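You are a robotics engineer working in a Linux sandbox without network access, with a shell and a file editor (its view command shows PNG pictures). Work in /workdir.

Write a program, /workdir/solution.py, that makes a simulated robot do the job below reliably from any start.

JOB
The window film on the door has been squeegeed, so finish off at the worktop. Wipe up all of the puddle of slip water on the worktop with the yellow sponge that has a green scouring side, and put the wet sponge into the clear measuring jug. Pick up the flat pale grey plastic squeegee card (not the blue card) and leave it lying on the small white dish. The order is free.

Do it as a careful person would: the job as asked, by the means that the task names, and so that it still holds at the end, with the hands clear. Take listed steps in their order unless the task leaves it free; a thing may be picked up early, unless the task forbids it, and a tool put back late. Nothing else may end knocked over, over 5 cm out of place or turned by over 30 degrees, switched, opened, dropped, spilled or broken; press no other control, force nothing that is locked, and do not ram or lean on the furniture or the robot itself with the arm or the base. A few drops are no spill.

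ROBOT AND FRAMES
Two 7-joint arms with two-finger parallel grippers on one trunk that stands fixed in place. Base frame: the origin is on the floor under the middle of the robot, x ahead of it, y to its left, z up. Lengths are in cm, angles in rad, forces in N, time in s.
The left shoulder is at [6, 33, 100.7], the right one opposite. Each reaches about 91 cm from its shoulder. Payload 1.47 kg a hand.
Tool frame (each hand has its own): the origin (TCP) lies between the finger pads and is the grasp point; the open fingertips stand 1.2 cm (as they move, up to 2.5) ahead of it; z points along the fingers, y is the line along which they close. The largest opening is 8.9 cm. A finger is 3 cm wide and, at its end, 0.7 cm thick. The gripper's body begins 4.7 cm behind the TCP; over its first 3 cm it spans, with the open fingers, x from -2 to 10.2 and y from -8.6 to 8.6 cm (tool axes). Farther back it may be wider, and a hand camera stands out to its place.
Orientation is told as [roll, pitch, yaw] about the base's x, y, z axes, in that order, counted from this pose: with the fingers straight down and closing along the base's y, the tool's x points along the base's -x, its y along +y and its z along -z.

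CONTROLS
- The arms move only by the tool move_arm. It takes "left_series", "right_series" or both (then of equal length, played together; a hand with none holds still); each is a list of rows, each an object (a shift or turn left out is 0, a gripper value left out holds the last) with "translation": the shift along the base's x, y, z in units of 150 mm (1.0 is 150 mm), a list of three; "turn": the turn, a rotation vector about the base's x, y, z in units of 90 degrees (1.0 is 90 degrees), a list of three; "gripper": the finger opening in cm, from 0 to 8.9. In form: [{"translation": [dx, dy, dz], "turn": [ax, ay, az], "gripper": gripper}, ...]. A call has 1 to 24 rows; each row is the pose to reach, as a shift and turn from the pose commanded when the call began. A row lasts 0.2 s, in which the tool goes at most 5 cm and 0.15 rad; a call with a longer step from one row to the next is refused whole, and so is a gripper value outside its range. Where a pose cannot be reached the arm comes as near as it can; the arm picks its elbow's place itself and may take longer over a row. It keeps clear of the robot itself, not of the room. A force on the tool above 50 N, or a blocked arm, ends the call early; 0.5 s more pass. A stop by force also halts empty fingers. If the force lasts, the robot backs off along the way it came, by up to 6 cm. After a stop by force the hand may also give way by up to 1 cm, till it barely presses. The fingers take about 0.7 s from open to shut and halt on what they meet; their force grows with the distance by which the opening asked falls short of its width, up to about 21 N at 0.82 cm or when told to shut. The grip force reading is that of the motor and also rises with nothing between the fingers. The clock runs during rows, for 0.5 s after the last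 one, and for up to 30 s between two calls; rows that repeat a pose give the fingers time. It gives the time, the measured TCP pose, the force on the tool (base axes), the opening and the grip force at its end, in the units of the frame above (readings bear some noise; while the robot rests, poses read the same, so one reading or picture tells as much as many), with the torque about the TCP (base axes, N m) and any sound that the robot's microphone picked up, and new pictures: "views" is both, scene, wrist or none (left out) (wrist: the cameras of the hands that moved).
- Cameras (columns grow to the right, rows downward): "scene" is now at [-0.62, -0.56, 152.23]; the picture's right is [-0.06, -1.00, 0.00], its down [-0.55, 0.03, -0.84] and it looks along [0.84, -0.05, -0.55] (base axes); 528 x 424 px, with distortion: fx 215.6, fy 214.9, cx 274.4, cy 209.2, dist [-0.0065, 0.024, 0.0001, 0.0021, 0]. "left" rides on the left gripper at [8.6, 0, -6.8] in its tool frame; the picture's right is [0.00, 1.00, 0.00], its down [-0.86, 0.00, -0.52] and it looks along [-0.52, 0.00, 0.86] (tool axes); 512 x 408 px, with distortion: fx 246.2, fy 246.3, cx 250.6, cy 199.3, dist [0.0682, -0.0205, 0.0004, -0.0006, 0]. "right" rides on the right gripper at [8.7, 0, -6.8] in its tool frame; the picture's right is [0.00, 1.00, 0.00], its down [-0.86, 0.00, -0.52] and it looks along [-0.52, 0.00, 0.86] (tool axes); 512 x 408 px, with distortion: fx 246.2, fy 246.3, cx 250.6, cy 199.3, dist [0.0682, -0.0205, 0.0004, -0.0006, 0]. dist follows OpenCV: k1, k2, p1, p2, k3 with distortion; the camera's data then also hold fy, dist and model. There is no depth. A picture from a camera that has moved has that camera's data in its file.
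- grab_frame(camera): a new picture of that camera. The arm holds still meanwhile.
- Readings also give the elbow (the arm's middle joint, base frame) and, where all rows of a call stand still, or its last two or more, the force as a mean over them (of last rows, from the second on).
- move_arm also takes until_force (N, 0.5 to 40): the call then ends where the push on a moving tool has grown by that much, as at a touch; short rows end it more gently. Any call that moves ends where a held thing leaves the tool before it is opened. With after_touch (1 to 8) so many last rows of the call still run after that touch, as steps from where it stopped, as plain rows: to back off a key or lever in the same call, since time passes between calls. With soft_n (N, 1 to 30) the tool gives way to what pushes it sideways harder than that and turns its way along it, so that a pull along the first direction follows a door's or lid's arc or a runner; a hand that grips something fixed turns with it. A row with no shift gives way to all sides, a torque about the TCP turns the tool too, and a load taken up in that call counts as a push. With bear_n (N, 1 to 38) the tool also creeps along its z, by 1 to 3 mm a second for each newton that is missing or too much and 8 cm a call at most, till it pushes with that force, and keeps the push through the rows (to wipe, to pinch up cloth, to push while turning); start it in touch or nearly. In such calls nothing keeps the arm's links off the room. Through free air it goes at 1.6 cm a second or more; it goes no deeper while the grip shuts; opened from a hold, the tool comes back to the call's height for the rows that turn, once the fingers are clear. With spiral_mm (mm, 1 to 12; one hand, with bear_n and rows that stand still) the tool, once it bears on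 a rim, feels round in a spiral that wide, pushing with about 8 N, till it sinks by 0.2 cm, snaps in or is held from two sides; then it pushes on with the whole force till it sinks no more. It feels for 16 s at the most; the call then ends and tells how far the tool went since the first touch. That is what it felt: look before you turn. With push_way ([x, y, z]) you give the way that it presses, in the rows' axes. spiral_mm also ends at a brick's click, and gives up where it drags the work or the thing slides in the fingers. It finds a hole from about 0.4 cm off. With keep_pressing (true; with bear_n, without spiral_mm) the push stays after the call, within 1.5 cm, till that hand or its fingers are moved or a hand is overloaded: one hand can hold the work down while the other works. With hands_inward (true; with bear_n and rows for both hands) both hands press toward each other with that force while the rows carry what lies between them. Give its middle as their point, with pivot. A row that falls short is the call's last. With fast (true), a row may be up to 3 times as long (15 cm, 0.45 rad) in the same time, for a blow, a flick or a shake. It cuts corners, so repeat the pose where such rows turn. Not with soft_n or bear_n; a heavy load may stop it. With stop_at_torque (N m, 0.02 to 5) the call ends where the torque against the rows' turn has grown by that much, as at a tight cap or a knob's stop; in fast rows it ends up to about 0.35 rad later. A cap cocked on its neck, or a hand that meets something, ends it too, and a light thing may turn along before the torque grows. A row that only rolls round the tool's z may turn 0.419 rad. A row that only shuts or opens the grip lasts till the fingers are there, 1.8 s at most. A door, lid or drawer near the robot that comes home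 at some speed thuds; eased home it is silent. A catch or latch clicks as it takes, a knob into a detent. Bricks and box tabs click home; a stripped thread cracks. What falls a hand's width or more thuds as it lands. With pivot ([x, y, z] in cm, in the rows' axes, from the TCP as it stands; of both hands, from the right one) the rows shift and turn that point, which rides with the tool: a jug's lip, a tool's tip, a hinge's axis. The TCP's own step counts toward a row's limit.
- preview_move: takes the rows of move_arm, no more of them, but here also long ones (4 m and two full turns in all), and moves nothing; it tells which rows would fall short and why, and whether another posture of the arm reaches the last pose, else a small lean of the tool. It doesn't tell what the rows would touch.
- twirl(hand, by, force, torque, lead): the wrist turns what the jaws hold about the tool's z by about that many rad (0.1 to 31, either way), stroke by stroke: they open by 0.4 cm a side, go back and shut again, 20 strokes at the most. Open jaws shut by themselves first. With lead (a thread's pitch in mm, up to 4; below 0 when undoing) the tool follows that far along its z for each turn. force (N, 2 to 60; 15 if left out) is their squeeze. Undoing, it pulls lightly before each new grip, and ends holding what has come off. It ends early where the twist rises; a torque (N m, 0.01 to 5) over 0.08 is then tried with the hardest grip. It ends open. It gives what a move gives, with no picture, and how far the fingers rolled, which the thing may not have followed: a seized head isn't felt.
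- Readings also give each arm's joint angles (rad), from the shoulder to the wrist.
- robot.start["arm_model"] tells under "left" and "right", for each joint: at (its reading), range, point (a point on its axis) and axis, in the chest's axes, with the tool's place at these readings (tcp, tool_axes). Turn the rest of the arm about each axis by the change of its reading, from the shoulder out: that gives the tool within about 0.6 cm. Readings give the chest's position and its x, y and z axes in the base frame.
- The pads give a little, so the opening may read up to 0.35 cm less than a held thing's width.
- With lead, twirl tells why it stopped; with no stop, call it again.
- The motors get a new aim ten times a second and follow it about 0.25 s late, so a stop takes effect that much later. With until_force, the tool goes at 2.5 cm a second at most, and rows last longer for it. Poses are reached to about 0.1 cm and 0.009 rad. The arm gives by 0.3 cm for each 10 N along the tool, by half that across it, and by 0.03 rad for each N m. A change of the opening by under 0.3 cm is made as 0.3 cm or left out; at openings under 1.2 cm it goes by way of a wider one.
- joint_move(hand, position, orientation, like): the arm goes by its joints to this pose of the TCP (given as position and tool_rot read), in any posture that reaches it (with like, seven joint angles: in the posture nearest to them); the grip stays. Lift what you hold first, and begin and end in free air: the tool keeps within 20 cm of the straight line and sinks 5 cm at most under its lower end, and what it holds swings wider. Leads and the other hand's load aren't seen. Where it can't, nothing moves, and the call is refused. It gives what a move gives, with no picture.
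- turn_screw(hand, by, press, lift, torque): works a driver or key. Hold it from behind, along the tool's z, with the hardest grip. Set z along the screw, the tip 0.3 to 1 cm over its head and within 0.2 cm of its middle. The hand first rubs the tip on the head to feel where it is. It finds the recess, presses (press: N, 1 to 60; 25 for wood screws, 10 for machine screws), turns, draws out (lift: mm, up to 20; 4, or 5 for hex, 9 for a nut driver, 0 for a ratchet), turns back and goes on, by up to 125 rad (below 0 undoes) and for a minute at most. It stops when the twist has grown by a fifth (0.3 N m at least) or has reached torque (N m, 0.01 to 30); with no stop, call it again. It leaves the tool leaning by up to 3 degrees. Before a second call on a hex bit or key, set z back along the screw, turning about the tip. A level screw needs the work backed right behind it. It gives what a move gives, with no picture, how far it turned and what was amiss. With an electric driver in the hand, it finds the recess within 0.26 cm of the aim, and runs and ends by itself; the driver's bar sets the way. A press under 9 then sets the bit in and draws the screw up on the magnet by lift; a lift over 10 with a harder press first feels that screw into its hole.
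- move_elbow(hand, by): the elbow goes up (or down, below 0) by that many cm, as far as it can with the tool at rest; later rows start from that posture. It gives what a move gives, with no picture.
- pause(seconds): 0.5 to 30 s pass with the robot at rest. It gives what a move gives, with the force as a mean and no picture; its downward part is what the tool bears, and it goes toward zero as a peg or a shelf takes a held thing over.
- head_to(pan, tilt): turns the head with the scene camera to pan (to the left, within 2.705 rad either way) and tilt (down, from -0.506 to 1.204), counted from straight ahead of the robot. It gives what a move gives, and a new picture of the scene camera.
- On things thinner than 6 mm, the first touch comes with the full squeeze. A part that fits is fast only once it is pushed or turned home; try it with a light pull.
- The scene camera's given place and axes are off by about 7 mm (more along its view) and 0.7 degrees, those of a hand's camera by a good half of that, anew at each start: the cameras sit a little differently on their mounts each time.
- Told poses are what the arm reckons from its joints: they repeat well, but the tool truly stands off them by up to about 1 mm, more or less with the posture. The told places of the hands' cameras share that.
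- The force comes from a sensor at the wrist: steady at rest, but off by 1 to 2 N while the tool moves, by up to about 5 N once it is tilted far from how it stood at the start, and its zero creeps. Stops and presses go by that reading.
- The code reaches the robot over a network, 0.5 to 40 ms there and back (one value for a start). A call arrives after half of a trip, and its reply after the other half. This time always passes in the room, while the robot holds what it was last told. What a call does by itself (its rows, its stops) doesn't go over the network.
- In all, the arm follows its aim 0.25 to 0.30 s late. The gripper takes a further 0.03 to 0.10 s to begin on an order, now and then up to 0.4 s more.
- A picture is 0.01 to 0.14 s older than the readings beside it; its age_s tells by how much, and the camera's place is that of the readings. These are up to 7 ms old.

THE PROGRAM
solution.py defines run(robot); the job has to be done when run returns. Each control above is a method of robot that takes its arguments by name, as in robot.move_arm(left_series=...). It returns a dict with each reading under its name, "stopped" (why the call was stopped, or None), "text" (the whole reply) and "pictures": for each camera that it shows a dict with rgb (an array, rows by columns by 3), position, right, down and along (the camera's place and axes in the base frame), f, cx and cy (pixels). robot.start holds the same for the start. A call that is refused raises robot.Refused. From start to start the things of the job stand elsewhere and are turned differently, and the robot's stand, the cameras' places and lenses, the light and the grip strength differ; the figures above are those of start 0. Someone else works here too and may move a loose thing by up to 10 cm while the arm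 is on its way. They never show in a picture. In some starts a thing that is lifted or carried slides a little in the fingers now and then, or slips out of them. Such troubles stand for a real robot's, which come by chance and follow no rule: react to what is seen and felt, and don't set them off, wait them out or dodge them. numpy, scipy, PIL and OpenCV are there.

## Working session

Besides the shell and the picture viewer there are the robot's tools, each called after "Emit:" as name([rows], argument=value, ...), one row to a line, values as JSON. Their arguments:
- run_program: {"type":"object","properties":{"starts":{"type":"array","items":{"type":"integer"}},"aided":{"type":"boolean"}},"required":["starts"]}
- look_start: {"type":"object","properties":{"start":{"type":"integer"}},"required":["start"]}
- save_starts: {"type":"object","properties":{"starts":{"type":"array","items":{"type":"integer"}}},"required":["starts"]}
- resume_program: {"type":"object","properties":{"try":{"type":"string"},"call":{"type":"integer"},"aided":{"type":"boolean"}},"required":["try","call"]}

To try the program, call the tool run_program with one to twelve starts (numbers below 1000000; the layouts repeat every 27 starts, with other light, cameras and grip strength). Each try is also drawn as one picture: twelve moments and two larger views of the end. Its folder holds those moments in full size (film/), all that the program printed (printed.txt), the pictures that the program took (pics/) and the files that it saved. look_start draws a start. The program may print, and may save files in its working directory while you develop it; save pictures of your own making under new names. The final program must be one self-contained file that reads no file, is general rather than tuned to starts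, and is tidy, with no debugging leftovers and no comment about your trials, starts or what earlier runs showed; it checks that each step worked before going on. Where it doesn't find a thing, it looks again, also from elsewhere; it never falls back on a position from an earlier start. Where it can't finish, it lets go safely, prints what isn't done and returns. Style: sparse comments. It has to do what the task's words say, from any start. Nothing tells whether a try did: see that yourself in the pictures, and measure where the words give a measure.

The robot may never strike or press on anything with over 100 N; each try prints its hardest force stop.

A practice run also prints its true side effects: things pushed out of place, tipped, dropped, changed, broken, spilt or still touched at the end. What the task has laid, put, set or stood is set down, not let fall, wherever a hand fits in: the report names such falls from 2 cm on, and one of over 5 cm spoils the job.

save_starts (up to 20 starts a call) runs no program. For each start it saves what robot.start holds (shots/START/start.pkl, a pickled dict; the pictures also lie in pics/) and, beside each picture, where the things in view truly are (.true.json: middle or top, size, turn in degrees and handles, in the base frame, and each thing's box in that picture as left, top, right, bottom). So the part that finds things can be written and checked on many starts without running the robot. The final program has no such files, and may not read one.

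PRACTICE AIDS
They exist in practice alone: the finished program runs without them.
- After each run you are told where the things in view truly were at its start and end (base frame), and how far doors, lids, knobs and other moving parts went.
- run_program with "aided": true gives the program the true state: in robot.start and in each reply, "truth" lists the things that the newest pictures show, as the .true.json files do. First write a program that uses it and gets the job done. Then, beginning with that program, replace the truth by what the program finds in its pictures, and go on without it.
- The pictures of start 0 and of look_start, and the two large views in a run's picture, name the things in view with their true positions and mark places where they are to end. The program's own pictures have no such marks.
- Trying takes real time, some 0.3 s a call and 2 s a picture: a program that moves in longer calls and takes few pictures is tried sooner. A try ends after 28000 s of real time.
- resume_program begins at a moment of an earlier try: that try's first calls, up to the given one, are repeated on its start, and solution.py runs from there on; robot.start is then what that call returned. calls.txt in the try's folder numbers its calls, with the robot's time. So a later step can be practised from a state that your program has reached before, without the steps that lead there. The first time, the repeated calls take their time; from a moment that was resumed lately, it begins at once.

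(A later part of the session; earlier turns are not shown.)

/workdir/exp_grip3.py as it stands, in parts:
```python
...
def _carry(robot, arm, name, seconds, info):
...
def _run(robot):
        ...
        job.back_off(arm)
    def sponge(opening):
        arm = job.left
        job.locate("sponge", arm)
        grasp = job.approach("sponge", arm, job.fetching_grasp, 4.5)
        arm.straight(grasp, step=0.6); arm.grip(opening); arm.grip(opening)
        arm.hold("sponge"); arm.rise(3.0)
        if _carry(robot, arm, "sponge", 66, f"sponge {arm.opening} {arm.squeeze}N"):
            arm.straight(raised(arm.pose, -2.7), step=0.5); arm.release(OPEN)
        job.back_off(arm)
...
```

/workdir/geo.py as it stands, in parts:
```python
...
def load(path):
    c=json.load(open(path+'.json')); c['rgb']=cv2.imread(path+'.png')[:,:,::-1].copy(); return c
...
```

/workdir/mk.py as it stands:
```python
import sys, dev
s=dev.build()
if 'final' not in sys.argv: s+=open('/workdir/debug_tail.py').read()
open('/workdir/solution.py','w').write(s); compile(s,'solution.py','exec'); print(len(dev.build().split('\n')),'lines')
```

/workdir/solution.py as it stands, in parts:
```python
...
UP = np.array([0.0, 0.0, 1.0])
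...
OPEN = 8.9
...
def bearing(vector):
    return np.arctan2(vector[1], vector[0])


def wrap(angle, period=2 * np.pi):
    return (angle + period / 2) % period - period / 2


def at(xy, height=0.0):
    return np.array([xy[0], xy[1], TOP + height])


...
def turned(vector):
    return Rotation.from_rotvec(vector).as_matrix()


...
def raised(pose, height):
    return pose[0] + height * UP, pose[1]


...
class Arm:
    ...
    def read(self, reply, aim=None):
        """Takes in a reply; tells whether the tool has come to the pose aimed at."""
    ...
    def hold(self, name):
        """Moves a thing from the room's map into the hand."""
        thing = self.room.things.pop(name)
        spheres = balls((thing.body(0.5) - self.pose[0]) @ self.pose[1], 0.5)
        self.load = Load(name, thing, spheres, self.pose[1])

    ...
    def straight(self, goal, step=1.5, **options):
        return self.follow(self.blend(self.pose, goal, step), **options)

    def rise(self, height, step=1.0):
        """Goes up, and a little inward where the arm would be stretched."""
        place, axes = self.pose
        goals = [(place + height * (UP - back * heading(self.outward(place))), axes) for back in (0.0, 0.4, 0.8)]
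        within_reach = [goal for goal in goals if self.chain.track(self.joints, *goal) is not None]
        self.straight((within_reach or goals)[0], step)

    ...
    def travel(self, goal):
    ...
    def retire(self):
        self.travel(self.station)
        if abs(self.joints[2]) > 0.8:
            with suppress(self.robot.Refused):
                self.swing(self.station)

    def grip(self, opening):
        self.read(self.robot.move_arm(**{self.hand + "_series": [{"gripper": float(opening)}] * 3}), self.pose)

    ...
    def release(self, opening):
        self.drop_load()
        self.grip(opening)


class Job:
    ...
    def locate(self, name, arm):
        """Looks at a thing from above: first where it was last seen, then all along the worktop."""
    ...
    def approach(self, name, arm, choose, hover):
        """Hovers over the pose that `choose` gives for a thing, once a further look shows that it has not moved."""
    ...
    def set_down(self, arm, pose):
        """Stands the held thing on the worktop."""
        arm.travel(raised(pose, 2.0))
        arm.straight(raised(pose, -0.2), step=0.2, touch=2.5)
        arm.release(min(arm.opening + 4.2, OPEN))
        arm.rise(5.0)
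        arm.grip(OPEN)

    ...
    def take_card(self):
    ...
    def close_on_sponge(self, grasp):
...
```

Emit:
run_program(starts=[58,66,64,71], aided=true)

```text
start 58: the program ran to its end; ended at 385 s after 160 calls; force stops 0; side effects: none; picture: runs/024_start58/film.png
truly, at the start (base frame, cm): sponge middle [68.4, 15.8, 92.6]; measuring jug middle [71.6, 46.1, 98.2], turned -17.0 degrees; plastic card middle [57.2, -17.7, 91.3], turned 126.0 degrees; key dish middle [72.0, -43.4, 92.2], turned -79.0 degrees
truly, at the end (base frame, cm): sponge middle [68.4, 15.8, 92.6]; measuring jug middle [71.6, 46.1, 98.2], turned -17.0 degrees; plastic card middle [56.0, -21.6, 91.3], turned 126.0 degrees; key dish middle [72.0, -43.4, 92.2], turned -79.0 degrees; tool drawer middle [76.6, -0.8, 76.0], slid to 0.0 (shut 0.0, open 42.0); microfibre cloth middle [96.3, 2.3, 91.1], its own corners [[83.5, -12.8, 91.2], [109.5, -10.8, 91.1], [108.1, 15.7, 91.1], [82.2, 13.7, 91.1]], 100% lying open; door key middle [90.1, -21.8, 91.1], turned 30.0 degrees; felt-edged card middle [101.0, 30.0, 91.3], turned 101.0 degrees; sprayer trigger middle [92.0, 48.6, 111.5], turned to -0.0 degrees (shut 0.0, open 22.0)
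truly, parts that move: tool drawer slides from 0 (shut) to 420 (open) mm: 0 at the start, 0 to 0 on the way, 0 at the end; tape drawer slides from 0 (shut) to 420 (open) mm: 0 at the start, 0 to 0 on the way, 0 at the end; sprayer trigger turns from 0 (shut) to 22 (open) degrees: -0 at the start, -0 to -0 on the way, -0 at the end
card 0.81 24.2N 0.5/0.4/-2.5 0.6/0.4/-2.5 0.6/0.3/-2.6 LOST 22s
card 0.81 24.2N 0.6/0.3/-2.5 0.6/0.4/-2.5 LOST 19s
sponge 2.44 21.3N -0.2/0.1/-2.0 -0.2/0.1/-2.0 -0.1/0.1/-2.1 -0.1/0.1/-2.1 -0.1/0.1/-2.1 -0.2/0.1/-2.0 -0.1/0.0/-2.0 -0.1/0.1/-2.0 HELD
sponge 4.76 6.9N -0.2/0.1/-1.6 -0.2/0.1/-1.6 -0.2/0.1/-1.7 -0.2/0.1/-1.6 -0.2/0.2/-1.6 -0.2/0.0/-1.7 -0.2/0.1/-1.6 -0.2/0.1/-1.6 HELD
card 0.81 2.6N 0.6/0.4/-2.6 0.6/0.4/-2.5 0.6/0.4/-2.6 0.6/0.4/-2.5 0.6/0.4/-2.5 HELD
card 0.81 24.7N 0.6/0.3/-2.5 LOST 2s

start 66: the program ran to its end; ended at 377 s after 160 calls; force stops 0; side effects: none; picture: runs/024_start66/film.png
truly, at the start (base frame, cm): sponge middle [54.8, 8.4, 92.6]; measuring jug middle [74.4, 23.3, 98.2], turned 114.0 degrees; plastic card middle [53.4, -2.2, 91.3], turned 12.0 degrees; key dish middle [57.6, -20.0, 92.2], turned 24.0 degrees
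truly, at the end (base frame, cm): sponge middle [54.8, 8.4, 92.6]; measuring jug middle [74.4, 23.3, 98.2], turned 114.0 degrees; plastic card middle [52.9, -6.0, 91.3], turned 9.0 degrees; key dish middle [57.6, -20.0, 92.2], turned 24.0 degrees; tool drawer middle [71.6, -5.8, 76.0], slid to 0.0 (shut 0.0, open 42.0); door key middle [80.3, -23.3, 91.1], turned 30.0 degrees; microfibre cloth middle [91.3, -2.7, 91.1], its own corners [[78.5, -17.8, 91.2], [104.5, -15.8, 91.1], [103.1, 10.7, 91.1], [77.2, 8.7, 91.1]], 100% lying open
truly, parts that move: sprayer trigger turns from 0 (shut) to 22 (open) degrees: -0 at the start, -0 to -0 on the way, -0 at the end; tool drawer slides from 0 (shut) to 420 (open) mm: 0 at the start, 0 to 0 on the way, 0 at the end; tape drawer slides from 0 (shut) to 420 (open) mm: 0 at the start, 0 to 0 on the way, 0 at the end
card 0.8 27.9N 0.2/-0.7/-2.6 LOST 5s
card 0.8 27.7N 0.3/-0.7/-2.6 LOST 4s
sponge 2.24 25.1N -0.2/-0.1/-2.1 -0.2/-0.1/-2.1 -0.2/-0.1/-2.1 -0.2/-0.1/-2.1 -0.2/-0.1/-2.2 -0.1/-0.1/-2.1 -0.2/-0.1/-2.1 -0.2/-0.0/-2.1 HELD
sponge 4.72 7.0N -0.1/-0.1/-1.7 -0.2/-0.1/-1.7 -0.2/-0.0/-1.8 -0.2/-0.1/-1.7 -0.2/-0.0/-1.7 -0.2/-0.1/-1.8 -0.2/-0.1/-1.7 -0.2/-0.1/-1.7 HELD
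card 0.8 4.6N 0.1/-0.7/-2.6 0.1/-0.7/-2.6 0.1/-0.7/-2.6 0.2/-0.7/-2.6 0.1/-0.7/-2.5 HELD
card 0.8 27.8N 0.1/-0.8/-2.6 0.2/-0.7/-2.6 0.2/-0.7/-2.6 LOST 25s

start 64: the program ran to its end; ended at 478 s after 189 calls; force stops 0; side effects: none; picture: runs/024_start64/film.png
truly, at the start (base frame, cm): sponge middle [53.6, 5.4, 92.6]; measuring jug middle [59.7, 32.6, 98.2], turned -31.0 degrees; plastic card middle [57.5, -30.4, 91.3], turned -28.0 degrees; key dish middle [61.1, -46.7, 92.2], turned -5.0 degrees
truly, at the end (base frame, cm): sponge middle [53.6, 5.3, 92.6]; measuring jug middle [59.7, 32.6, 98.2], turned -31.0 degrees; plastic card middle [58.1, -29.1, 91.3], turned -28.0 degrees; key dish middle [61.1, -46.7, 92.2], turned -5.0 degrees; tool drawer middle [71.6, -5.8, 76.0], slid to 0.0 (shut 0.0, open 42.0); microfibre cloth middle [91.3, -2.7, 91.1], its own corners [[78.5, -17.8, 91.2], [104.5, -15.8, 91.1], [103.1, 10.7, 91.1], [77.2, 8.7, 91.1]], 100% lying open; pencil middle [81.0, -62.0, 91.4], turned 82.0 degrees; masking tape middle [100.0, -32.0, 92.2], turned 0.0 degrees; marker pen middle [88.0, -61.0, 91.9], turned 97.0 degrees
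truly, parts that move: sprayer trigger turns from 0 (shut) to 22 (open) degrees: -0 at the start, -0 to -0 on the way, -0 at the end; tool drawer slides from 0 (shut) to 420 (open) mm: 0 at the start, 0 to 0 on the way, 0 at the end; tape drawer slides from 0 (shut) to 420 (open) mm: 0 at the start, 0 to 0 on the way, 0 at the end
card 0.8 28.2N -0.3/-0.5/-2.4 -0.3/-0.5/-2.5 -0.3/-0.5/-2.4 -0.2/-0.5/-2.5 -0.2/-0.5/-2.4 HELD
card 0.8 27.5N -0.3/-0.5/-2.5 -0.2/-0.5/-2.5 -0.3/-0.5/-2.5 -0.2/-0.5/-2.5 -0.3/-0.5/-2.5 HELD
sponge 2.24 25.1N -0.1/0.1/-2.1 -0.1/0.0/-2.2 -0.1/0.1/-2.2 -0.1/0.0/-2.2 -0.1/0.0/-2.2 -0.0/0.0/-2.2 -0.0/0.0/-2.2 -0.1/0.1/-2.2 HELD
sponge 4.76 7.5N -0.3/0.0/-1.6 -0.3/0.1/-1.6 -0.2/0.1/-1.7 -0.2/0.1/-1.7 -0.2/0.1/-1.7 -0.2/0.1/-1.6 -0.2/0.0/-1.6 -0.2/0.1/-1.6 HELD
card 0.8 1.5N -0.2/-0.5/-2.5 -0.2/-0.5/-2.5 -0.2/-0.5/-2.5 -0.2/-0.5/-2.5 -0.2/-0.5/-2.5 HELD
card 0.8 27.1N -0.3/-0.5/-2.5 -0.2/-0.5/-2.5 -0.2/-0.6/-2.5 -0.3/-0.5/-2.5 -0.3/-0.6/-2.5 HELD

start 71: the program ran to its end; ended at 371 s after 155 calls; force stops 0; side effects: sponge was laid on the spill, not wiped over it; picture: runs/024_start71/film.png
truly, at the start (base frame, cm): sponge middle [58.6, 23.9, 92.6]; measuring jug middle [77.3, 23.8, 98.2], turned 146.0 degrees; plastic card middle [66.2, -20.9, 91.3], turned -127.0 degrees; key dish middle [57.7, -40.0, 92.2], turned 84.0 degrees; shelf lamp dimmer middle [50.4, 83.9, 115.2], turned to 0.0 degrees (shut 0.0, open 270.0); porch lamp dimmer middle [54.0, 83.9, 115.2], turned to 0.0 degrees (shut 0.0, open 270.0)
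truly, at the end (base frame, cm): sponge middle [58.6, 23.7, 92.6]; measuring jug middle [77.3, 23.8, 98.2], turned 146.0 degrees; plastic card middle [66.7, -25.2, 91.3], turned -127.0 degrees; key dish middle [57.7, -40.0, 92.2], turned 84.0 degrees; door key middle [85.3, -23.7, 91.1], turned 30.0 degrees; tape measure middle [87.0, -41.0, 94.3], turned 70.0 degrees; tool drawer middle [76.6, -5.8, 76.0], slid to 0.0 (shut 0.0, open 42.0); microfibre cloth middle [96.3, -2.7, 91.1], its own corners [[83.5, -17.8, 91.2], [109.5, -15.8, 91.1], [108.1, 10.7, 91.1], [82.2, 8.7, 91.1]], 100% lying open; masking tape middle [105.0, -32.0, 92.2], turned 0.0 degrees; slip solution sprayer middle [91.0, 48.1, 100.9], turned 20.0 degrees; pencil middle [86.0, -62.0, 91.4], turned 82.0 degrees; spray head middle [89.8, 47.7, 104.2], turned 20.0 degrees; felt-edged card middle [101.0, 25.0, 91.3], turned 101.0 degrees; marker pen middle [93.0, -61.0, 91.9], turned 97.0 degrees
truly, parts that move: shelf lamp dimmer turns from 0 (shut) to 270 (open) degrees: 0 at the start, 0 to 0 on the way, 0 at the end; porch lamp dimmer turns from 0 (shut) to 270 (open) degrees: 0 at the start, 0 to 0 on the way, 0 at the end; sprayer trigger turns from 0 (shut) to 22 (open) degrees: -0 at the start, -0 to -0 on the way, -0 at the end; tool drawer slides from 0 (shut) to 420 (open) mm: 0 at the start, 0 to 0 on the way, 0 at the end; tape drawer slides from 0 (shut) to 420 (open) mm: 0 at the start, 0 to 0 on the way, 0 at the end
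card 0.79 21.7N -0.6/0.3/-2.5 LOST 9s
card 0.79 21.6N -0.6/0.3/-2.5 LOST 2s
sponge 2.57 18.5N -0.1/0.1/-2.1 -0.2/0.1/-2.1 -0.1/0.1/-2.1 -0.1/0.1/-2.1 -0.1/0.1/-2.1 -0.2/0.0/-2.1 -0.1/0.1/-2.1 -0.1/0.0/-2.2 HELD
sponge 4.87 6.5N -0.2/0.1/-1.6 -0.2/0.1/-1.6 -0.2/0.1/-1.6 -0.2/0.0/-1.6 -0.2/0.1/-1.7 -0.2/0.0/-1.7 -0.1/0.1/-1.6 -0.1/0.0/-1.6 HELD
card 0.79 1.3N -0.7/0.3/-2.6 -0.7/0.2/-2.5 -0.7/0.2/-2.5 -0.6/0.2/-2.5 -0.7/0.2/-2.6 HELD
card 0.79 21.9N -0.6/0.3/-2.5 -0.6/0.3/-2.5 LOST 20s
```

```bash
cd /workdir && python3 - <<'E'
s=open('exp_grip3.py').read()
i=s.index('    def sponge(opening):')
s=s[:i]+'''    def deep(_):
        L, R = job.left, job.right
        job.locate("sponge", L)
        job.close_on_sponge(job.approach("sponge", L, job.fetching_grasp, 4.5))
        spot = np.array([58.0, 9.0]); turn = wrap(0.3 - L.load.thing.yaw, np.pi)
        job.set_down(L, L.load.pose(at(spot, 1.6), turned(turn * UP) @ L.load.level)); L.retire()
        job.locate("card", R); job.take_card()
        turn = wrap(0.3 - bearing(R.pose[1][:, 0]), np.pi)
        pose = R.load.pose(at(spot, 3.35), turned(turn * UP) @ R.load.level)
        R.rise(2.0); R.travel(raised(pose, 3.5)); R.straight(raised(pose, -0.3), step=0.2, touch=3)
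        R.release(2.5); R.rise(4); R.grip(OPEN)
        c = [t["centre"] for t in robot.grab_frame(camera="right")["truth"] if t["name"] == "plastic card"][0]
        R.straight((np.array([c[0], c[1], c[2] + 4]), R.pose[1])); R.straight((np.array([c[0], c[1], c[2] + 0.4]), R.pose[1]), step=0.5, touch=4)
        R.grip(7.05); R.grip(7.05)
        info = f"deep card {R.opening} {R.squeeze}N"
        R.hold("card"); R.rise(3.0)
        _carry(robot, R, "plastic card", 100, info)
    for f, a in ((card, 1), (card, 1), (deep, 0)):
        try: f(a)
        except Trouble as e: print("trouble", e)
'''
open('exp_grip4.py','w').write(s)
E
python3 mk.py && cat exp_grip4.py >> solution.py
```

```text
1161 lines
```

Emit:
run_program(starts=[58,66,71], aided=true)

```text
start 58: the program ran to its end; ended at 260 s after 110 calls; force stops 0; side effects: card is still touched; sponge is still touched; picture: runs/025_start58/film.png
truly, at the start (base frame, cm): sponge middle [68.4, 15.8, 92.6]; measuring jug middle [71.6, 46.1, 98.2], turned -17.0 degrees; plastic card middle [57.2, -17.7, 91.3], turned 126.0 degrees; key dish middle [72.0, -43.4, 92.2], turned -79.0 degrees
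truly, at the end (base frame, cm): sponge middle [57.7, 9.7, 94.0]; measuring jug middle [71.6, 46.1, 98.2], turned -17.0 degrees; plastic card middle [57.9, 9.0, 96.5], turned -163.0 degrees; tool drawer middle [76.6, -0.8, 76.0], slid to 0.0 (shut 0.0, open 42.0); microfibre cloth middle [96.3, 2.3, 91.1], its own corners [[83.5, -12.8, 91.2], [109.5, -10.8, 91.1], [108.1, 15.7, 91.1], [82.2, 13.7, 91.1]], 100% lying open
truly, parts that move: tool drawer slides from 0 (shut) to 420 (open) mm: 0 at the start, 0 to 0 on the way, 0 at the end; tape drawer slides from 0 (shut) to 420 (open) mm: 0 at the start, 0 to 0 on the way, 0 at the end
card 0.81 24.2N 0.6/0.4/-2.6 LOST 4s
card 0.81 25.5N 0.6/0.4/-2.6 0.6/0.4/-2.6 LOST 20s
deep card 7.15 24.1N -0.1/0.0/-0.4 -0.0/-0.0/-0.3 -0.1/-0.0/-1.2 -0.1/-0.0/-1.2 -0.1/-0.1/-1.2 -0.2/-0.1/-1.2 -0.1/-0.1/-1.2 -0.1/-0.1/-1.1 -0.1/-0.1/-1.3 -0.1/-0.1/-1.2 -0.2/-0.1/-1.3 HELD

start 66: the program ran to its end; ended at 162 s after 84 calls; force stops 0; side effects: sponge was laid on the spill, not wiped over it; picture: runs/025_start66/film.png
truly, at the start (base frame, cm): sponge middle [54.8, 8.4, 92.6]; measuring jug middle [74.4, 23.3, 98.2], turned 114.0 degrees; plastic card middle [53.4, -2.2, 91.3], turned 12.0 degrees; key dish middle [57.6, -20.0, 92.2], turned 24.0 degrees
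truly, at the end (base frame, cm): sponge middle [57.9, 8.5, 92.6]; measuring jug middle [74.4, 23.3, 98.2], turned 114.0 degrees; plastic card middle [57.6, 8.0, 94.5], turned 17.0 degrees; key dish middle [57.6, -20.0, 92.2], turned 24.0 degrees; tool drawer middle [71.6, -5.8, 76.0], slid to 0.0 (shut 0.0, open 42.0); microfibre cloth middle [91.3, -2.7, 91.1], its own corners [[78.5, -17.8, 91.2], [104.5, -15.8, 91.1], [103.1, 10.7, 91.1], [77.2, 8.7, 91.1]], 100% lying open; sprayer trigger middle [82.2, 47.1, 111.5], turned to -0.0 degrees (shut 0.0, open 22.0); felt-edged card middle [96.0, 25.0, 91.3], turned 101.0 degrees; spray head middle [84.8, 48.1, 104.2], turned 20.0 degrees; tape drawer middle [71.3, -5.8, 57.4], slid to 0.0 (shut 0.0, open 42.0)
truly, parts that move: sprayer trigger turns from 0 (shut) to 22 (open) degrees: -0 at the start, -0 to -0 on the way, -0 at the end; tool drawer slides from 0 (shut) to 420 (open) mm: 0 at the start, 0 to 0 on the way, 0 at the end; tape drawer slides from 0 (shut) to 420 (open) mm: 0 at the start, 0 to 0 on the way, 0 at the end
card 0.8 27.8N 0.0/-0.7/-2.6 LOST 4s
card 0.8 28.4N 0.2/-0.7/-2.6 0.1/-0.7/-2.6 LOST 17s
deep card 7.16 27.3N 0.0/-0.0/-0.4 -0.0/-0.0/-1.0 LOST 13s

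start 71: the program ran to its end; ended at 294 s after 118 calls; force stops 0; side effects: none; picture: runs/025_start71/film.png
truly, at the start (base frame, cm): sponge middle [58.6, 23.9, 92.6]; measuring jug middle [77.3, 23.8, 98.2], turned 146.0 degrees; plastic card middle [66.2, -20.9, 91.3], turned -127.0 degrees; key dish middle [57.7, -40.0, 92.2], turned 84.0 degrees; shelf lamp dimmer middle [50.4, 83.9, 115.2], turned to 0.0 degrees (shut 0.0, open 270.0); porch lamp dimmer middle [54.0, 83.9, 115.2], turned to 0.0 degrees (shut 0.0, open 270.0)
truly, at the end (base frame, cm): sponge middle [57.7, 8.9, 92.6]; measuring jug middle [77.3, 23.8, 98.2], turned 146.0 degrees; plastic card middle [57.8, 8.9, 94.5], turned -161.0 degrees; tool drawer middle [76.6, -5.8, 76.0], slid to 0.0 (shut 0.0, open 42.0); microfibre cloth middle [96.3, -2.7, 91.1], its own corners [[83.5, -17.8, 91.2], [109.5, -15.8, 91.1], [108.1, 10.7, 91.1], [82.2, 8.7, 91.1]], 100% lying open; sprayer trigger middle [87.2, 46.7, 111.5], turned to -0.0 degrees (shut 0.0, open 22.0)
truly, parts that move: shelf lamp dimmer turns from 0 (shut) to 270 (open) degrees: 0 at the start, 0 to 0 on the way, 0 at the end; porch lamp dimmer turns from 0 (shut) to 270 (open) degrees: 0 at the start, 0 to 0 on the way, 0 at the end; sprayer trigger turns from 0 (shut) to 22 (open) degrees: -0 at the start, -0 to -0 on the way, -0 at the end; tool drawer slides from 0 (shut) to 420 (open) mm: 0 at the start, 0 to 0 on the way, 0 at the end; tape drawer slides from 0 (shut) to 420 (open) mm: 0 at the start, 0 to 0 on the way, 0 at the end
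card 0.79 21.9N -0.7/0.3/-2.6 -0.7/0.3/-2.5 -0.6/0.3/-2.6 -0.6/0.3/-2.6 -0.7/0.3/-2.5 HELD
card 0.79 22.1N -0.7/0.3/-2.5 -0.7/0.2/-2.5 LOST 15s
deep card 7.2 1.6N 0.1/0.0/-0.4 0.0/-0.1/-0.3 0.0/-0.1/-0.4 0.0/-0.1/-0.6 -0.0/-0.1/-1.3 -0.0/0.0/-1.3 0.0/0.0/-1.3 0.0/-0.0/-1.3 -0.2/-0.3/-3.3 -0.1/-0.3/-3.4 -0.1/-0.3/-3.4 HELD
```

```bash
cd /workdir && cat mk.py && cat debug_tail.py && cat src/p4_arm.py
```

```text
import sys, dev
s=dev.build()
if 'final' not in sys.argv: s+=open('/workdir/debug_tail.py').read()
open('/workdir/solution.py','w').write(s); compile(s,'solution.py','exec'); print(len(dev.build().split('\n')),'lines')


# ---- development only ----
import functools, time as _time, traceback
_log = open("dbg.txt", "w")
_state = {"truth": {}, "clock": 0, "calls": 0}
def _say(*a):
    print(f"[{_state['calls']:3d} {_state['clock']:6.1f}]", *a, file=_log, flush=True)
def _short(v):
    if isinstance(v, Thing): return f"Thing({np.round(v.xy,1)}, {np.degrees(v.yaw):.0f}, h{v.size[2]:.1f}+{v.lift:.1f}, s{v.score:.2f})"
    if isinstance(v, tuple) and len(v) == 2 and getattr(v[1], "shape", None) == (3, 3):
        y, t = split_posture(v[1]); return f"{np.round(v[0],1)} yaw{np.degrees(y):.0f} lean{np.degrees(np.linalg.norm(t)):.0f}>{np.degrees(bearing(t))+90:.0f}"
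    if isinstance(v, list) and v and isinstance(v[0], np.ndarray): return str([(len(w), np.round(w.mean(0), 1).tolist()) for w in v])
    if isinstance(v, np.ndarray) and v.size < 4: return str(v.round(1))
    if isinstance(v, list): return f"list{len(v)}"
    if isinstance(v, (str, bool, int, float, np.bool_)) or v is None: return str(v)
    return type(v).__name__
def _wrap(owner, name):
    f = owner[name] if isinstance(owner, dict) else getattr(owner, name)
    @functools.wraps(f)
    def g(*a, **k):
        t = _time.process_time()
        try:
            r = f(*a, **k)
        except Exception as e:
            _say(name, *[_short(x) for x in a[1:]], "RAISED", repr(e)[:200]); raise
        _say(name, *[_short(x) for x in a[1:] if not isinstance(x, (View, Patch, Arm))], "->", _short(r), f"({_time.process_time()-t:.1f}s)")
        return r
    if isinstance(owner, dict): owner[name] = g
    else: setattr(owner, name, g)
for _n in list(FINDERS): _wrap(FINDERS, _n)
for _n in "card_grasp dish_pose wiping_grasp fetching_grasp staging_pose water_left find_puddle lay_aside jug_pose card_is_on_dish sponge_is_in_jug take_card lay_card take_sponge wipe put_in_jug back_off".split():
    if hasattr(Job, _n): _wrap(Job, _n)
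_wrap(Arm, "plan"); _wrap(Arm, "unwind"); _wrap(Arm, "pinch"); _wrap(globals(), "find_rim")
class _Robot:
    def __init__(self, robot): self._r = robot
    def __getattr__(self, name):
        f = getattr(self._r, name)
        if name in ("start", "Refused"): return f
        def g(**k):
            _state["calls"] += 1
            try: r = f(**k)
            except self._r.Refused as e:
                _say("   ", name, "REFUSED", str(e)[:80]); raise
            _state["clock"] = r.get("clock", _state["clock"])
            h = k.get("hand") or ("left" if "left_series" in k else "right" if "right_series" in k else None)
            if h:
                extra = [l for l in r["text"].split("\n") if any(w in l for w in ("heard", "reach", "short"))]
                _say("   ", name, h, len(k.get(h + "_series", [])), r[h + "_position"], "F", r[h + "_contact_force"], "o", r[h + "_opening"], r[h + "_grasp_force"], "q", np.round(r[h + "_joint angles"], 1).tolist(), (r["stopped"] or "")[:75], *[e[:120] for e in extra])
            else:
                _say("   ", name, k.get("camera"), *[f"{t['name']}{t['centre']}" for t in r.get("truth", []) if t["name"] in ("sponge", "measuring jug", "plastic card", "key dish")])
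            return r
        return g
_run = run
def run(robot):
    try:
        _run(_Robot(robot))
    except Exception:
        _say(traceback.format_exc()); print("CRASH", traceback.format_exc()[-300:])


@dataclass
class Load:
    """A held thing, its spheres in the tool frame, and the tool axes with which it lies level."""
    name: str
    thing: Thing
    spheres: np.ndarray
    level: np.ndarray

    def pose(self, place, axes):
        """The pose of the tool that brings the thing's middle to a place."""
        return place - axes @ self.spheres[:, :3].mean(axis=0), axes

    def middle(self, pose):
        return placed(self.spheres, pose)[:, :3].mean(axis=0)


class Arm:
    """One arm with its hand and camera. A pose is a pair of the tool's place and axes."""

    def __init__(self, robot, hand, room):
        self.robot, self.hand, self.room = robot, hand, room
        self.chain = Chain(robot.start, hand)
        self.side = np.sign(self.chain.shoulder[1])
        self.station = at((50, 28.5 * self.side), 38), posture(np.pi - 0.1 * self.side, 0.75, -0.1 * self.side)
        self.load = None
        self.mount_error = None
        self.read(robot.start)

    def read(self, reply, aim=None):
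        """Takes in a reply; tells whether the tool has come to the pose aimed at."""
        place = np.array(reply[self.hand + "_position"], float)
        axes = Rotation.from_euler("xyz", reply[self.hand + "_tool_rot"]).as_matrix() @ FINGERS_DOWN
        self.measured = place, axes
        self.opening, self.squeeze = reply[self.hand + "_opening"], reply[self.hand + "_grasp_force"]
        self.joints = np.array(reply[self.hand + "_joint angles"], float)
        arrived = (aim is not None and not reply["stopped"] and np.linalg.norm(aim[0] - place) < 1.0
                   and np.linalg.norm(turn_between(axes, aim[1])) < 0.08)
        self.pose = aim if arrived else self.measured
        return arrived

    def outward(self, xy):
        return bearing(at(xy) - self.chain.shoulder)

    def spheres(self, opening=None):
        hand = hand_shape(self.opening if opening is None else opening)
        return hand if self.load is None else np.vstack([hand, self.load.spheres])

    def hold(self, name):
        """Moves a thing from the room's map into the hand."""
        thing = self.room.things.pop(name)
        spheres = balls((thing.body(0.5) - self.pose[0]) @ self.pose[1], 0.5)
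        self.load = Load(name, thing, spheres, self.pose[1])

    def drop_load(self):
        """Puts the held thing back on the room's map, under the hand."""
        self.room.things[self.load.name] = replace(self.load.thing, xy=self.load.middle(self.pose)[:2])
        self.load = None

    def has_lost_load(self, reason):
        slack = self.load.name == "sponge" and self.squeeze < 0.7
        return "left the tool" in reason or self.opening < 0.3 or slack

    def view(self, picture):
        view = View(picture)
        if self.mount_error is None:
            self.mount_error = view.mount_error(*self.measured)
        view.origin = view.origin + self.mount_error @ view.axes
        self.room.carve(view)
        return view

    def look(self):
        view = self.view(self.robot.grab_frame(camera=self.hand)["pictures"][self.hand])
        return view.without(placed(self.spheres(), self.measured))

    def look_pose(self, xy, height, swing=0.0):
        """A free pose from which the camera sees a place from above, past what the hand holds; or None."""
        gap = self.room.gauge()
        towards = self.outward(xy) + swing
        ahead, asides = (0.1, (0,)) if self.load is None else (0.25, (-16 * self.side, 16 * self.side))
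        for above, lean, aside in product((height, height + 8), (0.6, 0.75, 0.9, 1.05), asides):
            axes = posture(towards + np.pi, lean, towards)
            eye = at(xy, above) + turned(towards * UP) @ [-above * np.tan(lean - 0.54 + ahead), aside, 0]
            pose = eye - axes @ LENS, axes
            over_worktop = self.load is None or self.room.inland(self.load.middle(pose)) > 5
            if over_worktop and self.clearance([pose], gap, self.spheres(), 4.5) > 0:
                return pose
        return None

    def twist(self, pose):
        """The turn of the wrist away from where the camera faces outward, and that bearing."""
        outward = self.outward(pose[0] - 25 * pose[1][:, 2])
        return wrap(split_posture(pose[1])[0] - outward - np.pi), outward

    def blend(self, start, end, step):
        """Poses on the straight way between two, turning the way round that the wrist allows."""
        (yaw, tip), (_, last_tip) = split_posture(start[1]), split_posture(end[1])
        swing = sum(self.twist(end)) - sum(self.twist(start))
        count = max(np.linalg.norm(end[0] - start[0]) / step, np.hypot(swing, np.linalg.norm(last_tip - tip)) / 0.12)
        return [(start[0] + t * (end[0] - start[0]), turned(tip + t * (last_tip - tip)) @ posture(yaw + t * swing))
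                for t in np.linspace(0, 1, int(count) + 2)[1:]]

    def clearance(self, poses, gap, spheres, least):
        """The least free space at these poses; -inf where it is under `least` or a pose is out of reach."""
        free = gap(np.array([placed(spheres, pose) for pose in poses])).min()
        for pose in poses:
            joints = self.chain.solve(*pose) if free >= least else None
            if joints is None:
                return -np.inf
            free = min(free, gap(self.chain.forearm(joints)))
        return free if free >= least else -np.inf

    def routes(self, goal):
        """Lists of waypoints: the straight way, then detours from short and low to long and high."""
        start = self.pose
        random = np.random.default_rng(0)
        found = [[start, goal]]
        for number in range(400):
            level = min(start[0][2], goal[0][2]) + random.uniform(0, 1) ** 2 * 32
            spread = random.choice([0, 6, 14])
            vias = []
            for place, axes in (start, goal):
                inward = -heading(self.outward(place))
                shift = random.normal(0, 0.6 * spread, 3) * [1, 1, 0] + random.uniform(0, spread) * inward
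                vias.append((np.array([*place[:2], max(place[2], level)]) + shift, axes))
            found.append([start] + [vias, vias[:1], vias[1:]][number % 3] + [goal])
        if self.load is not None:
            found = [way for way in found if all(self.room.inland(self.load.middle(via)) > 5 for via in way[1:-1])]
        return sorted(found, key=lambda way: np.linalg.norm(np.diff([p for p, _ in way], axis=0), axis=1).sum())

    def can_follow(self, poses, needs, gap, sway, bend):
        """Whether the arm gets along the poses with its elbow near the upright plane and its wrist bent."""
        joints = self.joints
        sway, bend = max(sway, self.chain.sway(joints) + 2), min(bend, joints[5] - 0.1)
        for pose, need in zip(poses, needs):
            joints = self.chain.track(joints, *pose)
            if joints is None or joints[5] < bend or self.chain.sway(joints) > sway:
                return False
            if gap(self.chain.forearm(joints)) < min(need, 1.5):
                return False
        return True

    def plan(self, goal):
        """Poses along a free way to the goal; near its ends it may be as tight as they are."""
        gap, spheres = self.room.gauge(), self.spheres()
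        ends = [(pose[0], gap(placed(spheres, pose)) - 0.3) for pose in (self.pose, goal)]
        routes = self.routes(goal)
        for margin, sway, bend, chances in ((3.0, 13, 0.25, 40), (2.0, 18, 0.15, 40), (1.0, 30, -2, len(routes))):
            for way in routes:
                poses = [pose for a, b in zip(way, way[1:]) for pose in self.blend(a, b, 2.5)]
                needs = np.array([min(margin, *(free + 0.15 * np.linalg.norm(place - end) for end, free in ends))
                                  for place, _ in poses])
                if (gap(np.array([placed(spheres, pose) for pose in poses])) < needs).any():
                    continue
                if self.can_follow(poses, needs, gap, sway, bend):
                    return poses
                chances -= 1
                if chances == 0:
                    break
        raise Trouble("there is no free way")

    def follow(self, poses, touch=None, grip=None):
        """Moves through the poses. With `touch` (N) it stops at a touch and tells whether it did."""
        for first in range(0, len(poses), 22):
            part = poses[first:first + 22]
            rows = [{"translation": ((place - self.pose[0]) / 15).tolist(),
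                     "turn": (turn_between(self.pose[1], axes) / (np.pi / 2)).tolist()}
                    for place, axes in part + part[-1:]]
            if grip is not None:
                rows[0]["gripper"] = float(grip)
            guard = {} if touch is None else {"until_force": touch}
            reply = self.robot.move_arm(**{self.hand + "_series": rows}, **guard)
            arrived, reason = self.read(reply, part[-1]), reply["stopped"] or "the arm fell short"
            if self.load is not None and self.has_lost_load(reason):
                self.drop_load()
                raise Trouble("the held thing slipped out")
            if not arrived and touch is not None and "force" in reason:
                return True
            if not arrived:
                raise Trouble(reason)
        return False

    def straight(self, goal, step=1.5, **options):
        return self.follow(self.blend(self.pose, goal, step), **options)

    def rise(self, height, step=1.0):
        """Goes up, and a little inward where the arm would be stretched."""
        place, axes = self.pose
        goals = [(place + height * (UP - back * heading(self.outward(place))), axes) for back in (0.0, 0.4, 0.8)]
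        within_reach = [goal for goal in goals if self.chain.track(self.joints, *goal) is not None]
        self.straight((within_reach or goals)[0], step)

    def swing(self, goal):
        """Goes by the joints into their natural posture; for open air only."""
        angles = Rotation.from_matrix(goal[1] @ FINGERS_DOWN).as_euler("xyz")
        reply = self.robot.joint_move(hand=self.hand, position=goal[0].tolist(), orientation=angles.tolist(),
                                      like=self.chain.solve(*goal).tolist())
        if not self.read(reply, goal):
            raise Trouble(reply["stopped"] or "the arm fell short")

    def unwind(self, goal):
        """If the joints have wound up, rises till it can swing to a high goal or to its station, and does so."""
        if self.joints[5] > 0.2 and abs(self.joints[4]) < 2.0 and abs(self.joints[2]) < 1.0:
            return
        gap, spheres = self.room.gauge(), self.spheres()
        for height, target in ((12, goal), (20, goal), (20, self.station), (28, self.station)):
            if self.pose[0][2] < TOP + height - 1:
                self.rise(TOP + height - self.pose[0][2])
            way = [np.vstack([placed(spheres, self.chain.forward(joints)), self.chain.forearm(joints)])
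                   for joints in np.linspace(self.joints, self.chain.solve(*target), 25)]
            if gap(np.array(way)).min() > 4.0:
                with suppress(self.robot.Refused):
                    return self.swing(target)

    def travel(self, goal):
        if self.load is None and goal[0][2] > TOP + 26:
            self.unwind(goal)
        if self.pose is not goal:
            self.follow(self.plan(goal))
        natural = self.chain.solve(*goal)
        if natural is not None and self.chain.sway(self.joints) > 7:
            rise = self.chain.forward(natural)[2][3, 2] - self.chain.forward(self.joints)[2][3, 2]
            if rise > 0.5:
                self.read(self.robot.move_elbow(hand=self.hand, by=float(rise)), goal)

    def retire(self):
        self.travel(self.station)
        if abs(self.joints[2]) > 0.8:
            with suppress(self.robot.Refused):
                self.swing(self.station)

    def grip(self, opening):
        self.read(self.robot.move_arm(**{self.hand + "_series": [{"gripper": float(opening)}] * 3}), self.pose)

    def pinch(self, width):
        """Holds a low rigid ridge lightly, since a hard squeeze presses it out of the fingertips."""
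        asked = width - 0.05
        for _ in range(10):
            self.grip(width + 0.5)
            self.grip(asked)
            if 1.2 < self.squeeze < 8 or self.opening < width - 0.25:
                break
            asked += 0.02 if self.squeeze >= 8 else -0.03
        return self.squeeze > 1.2 and abs(self.opening - width) < 0.25

    def release(self, opening):
        self.drop_load()
        self.grip(opening)
```

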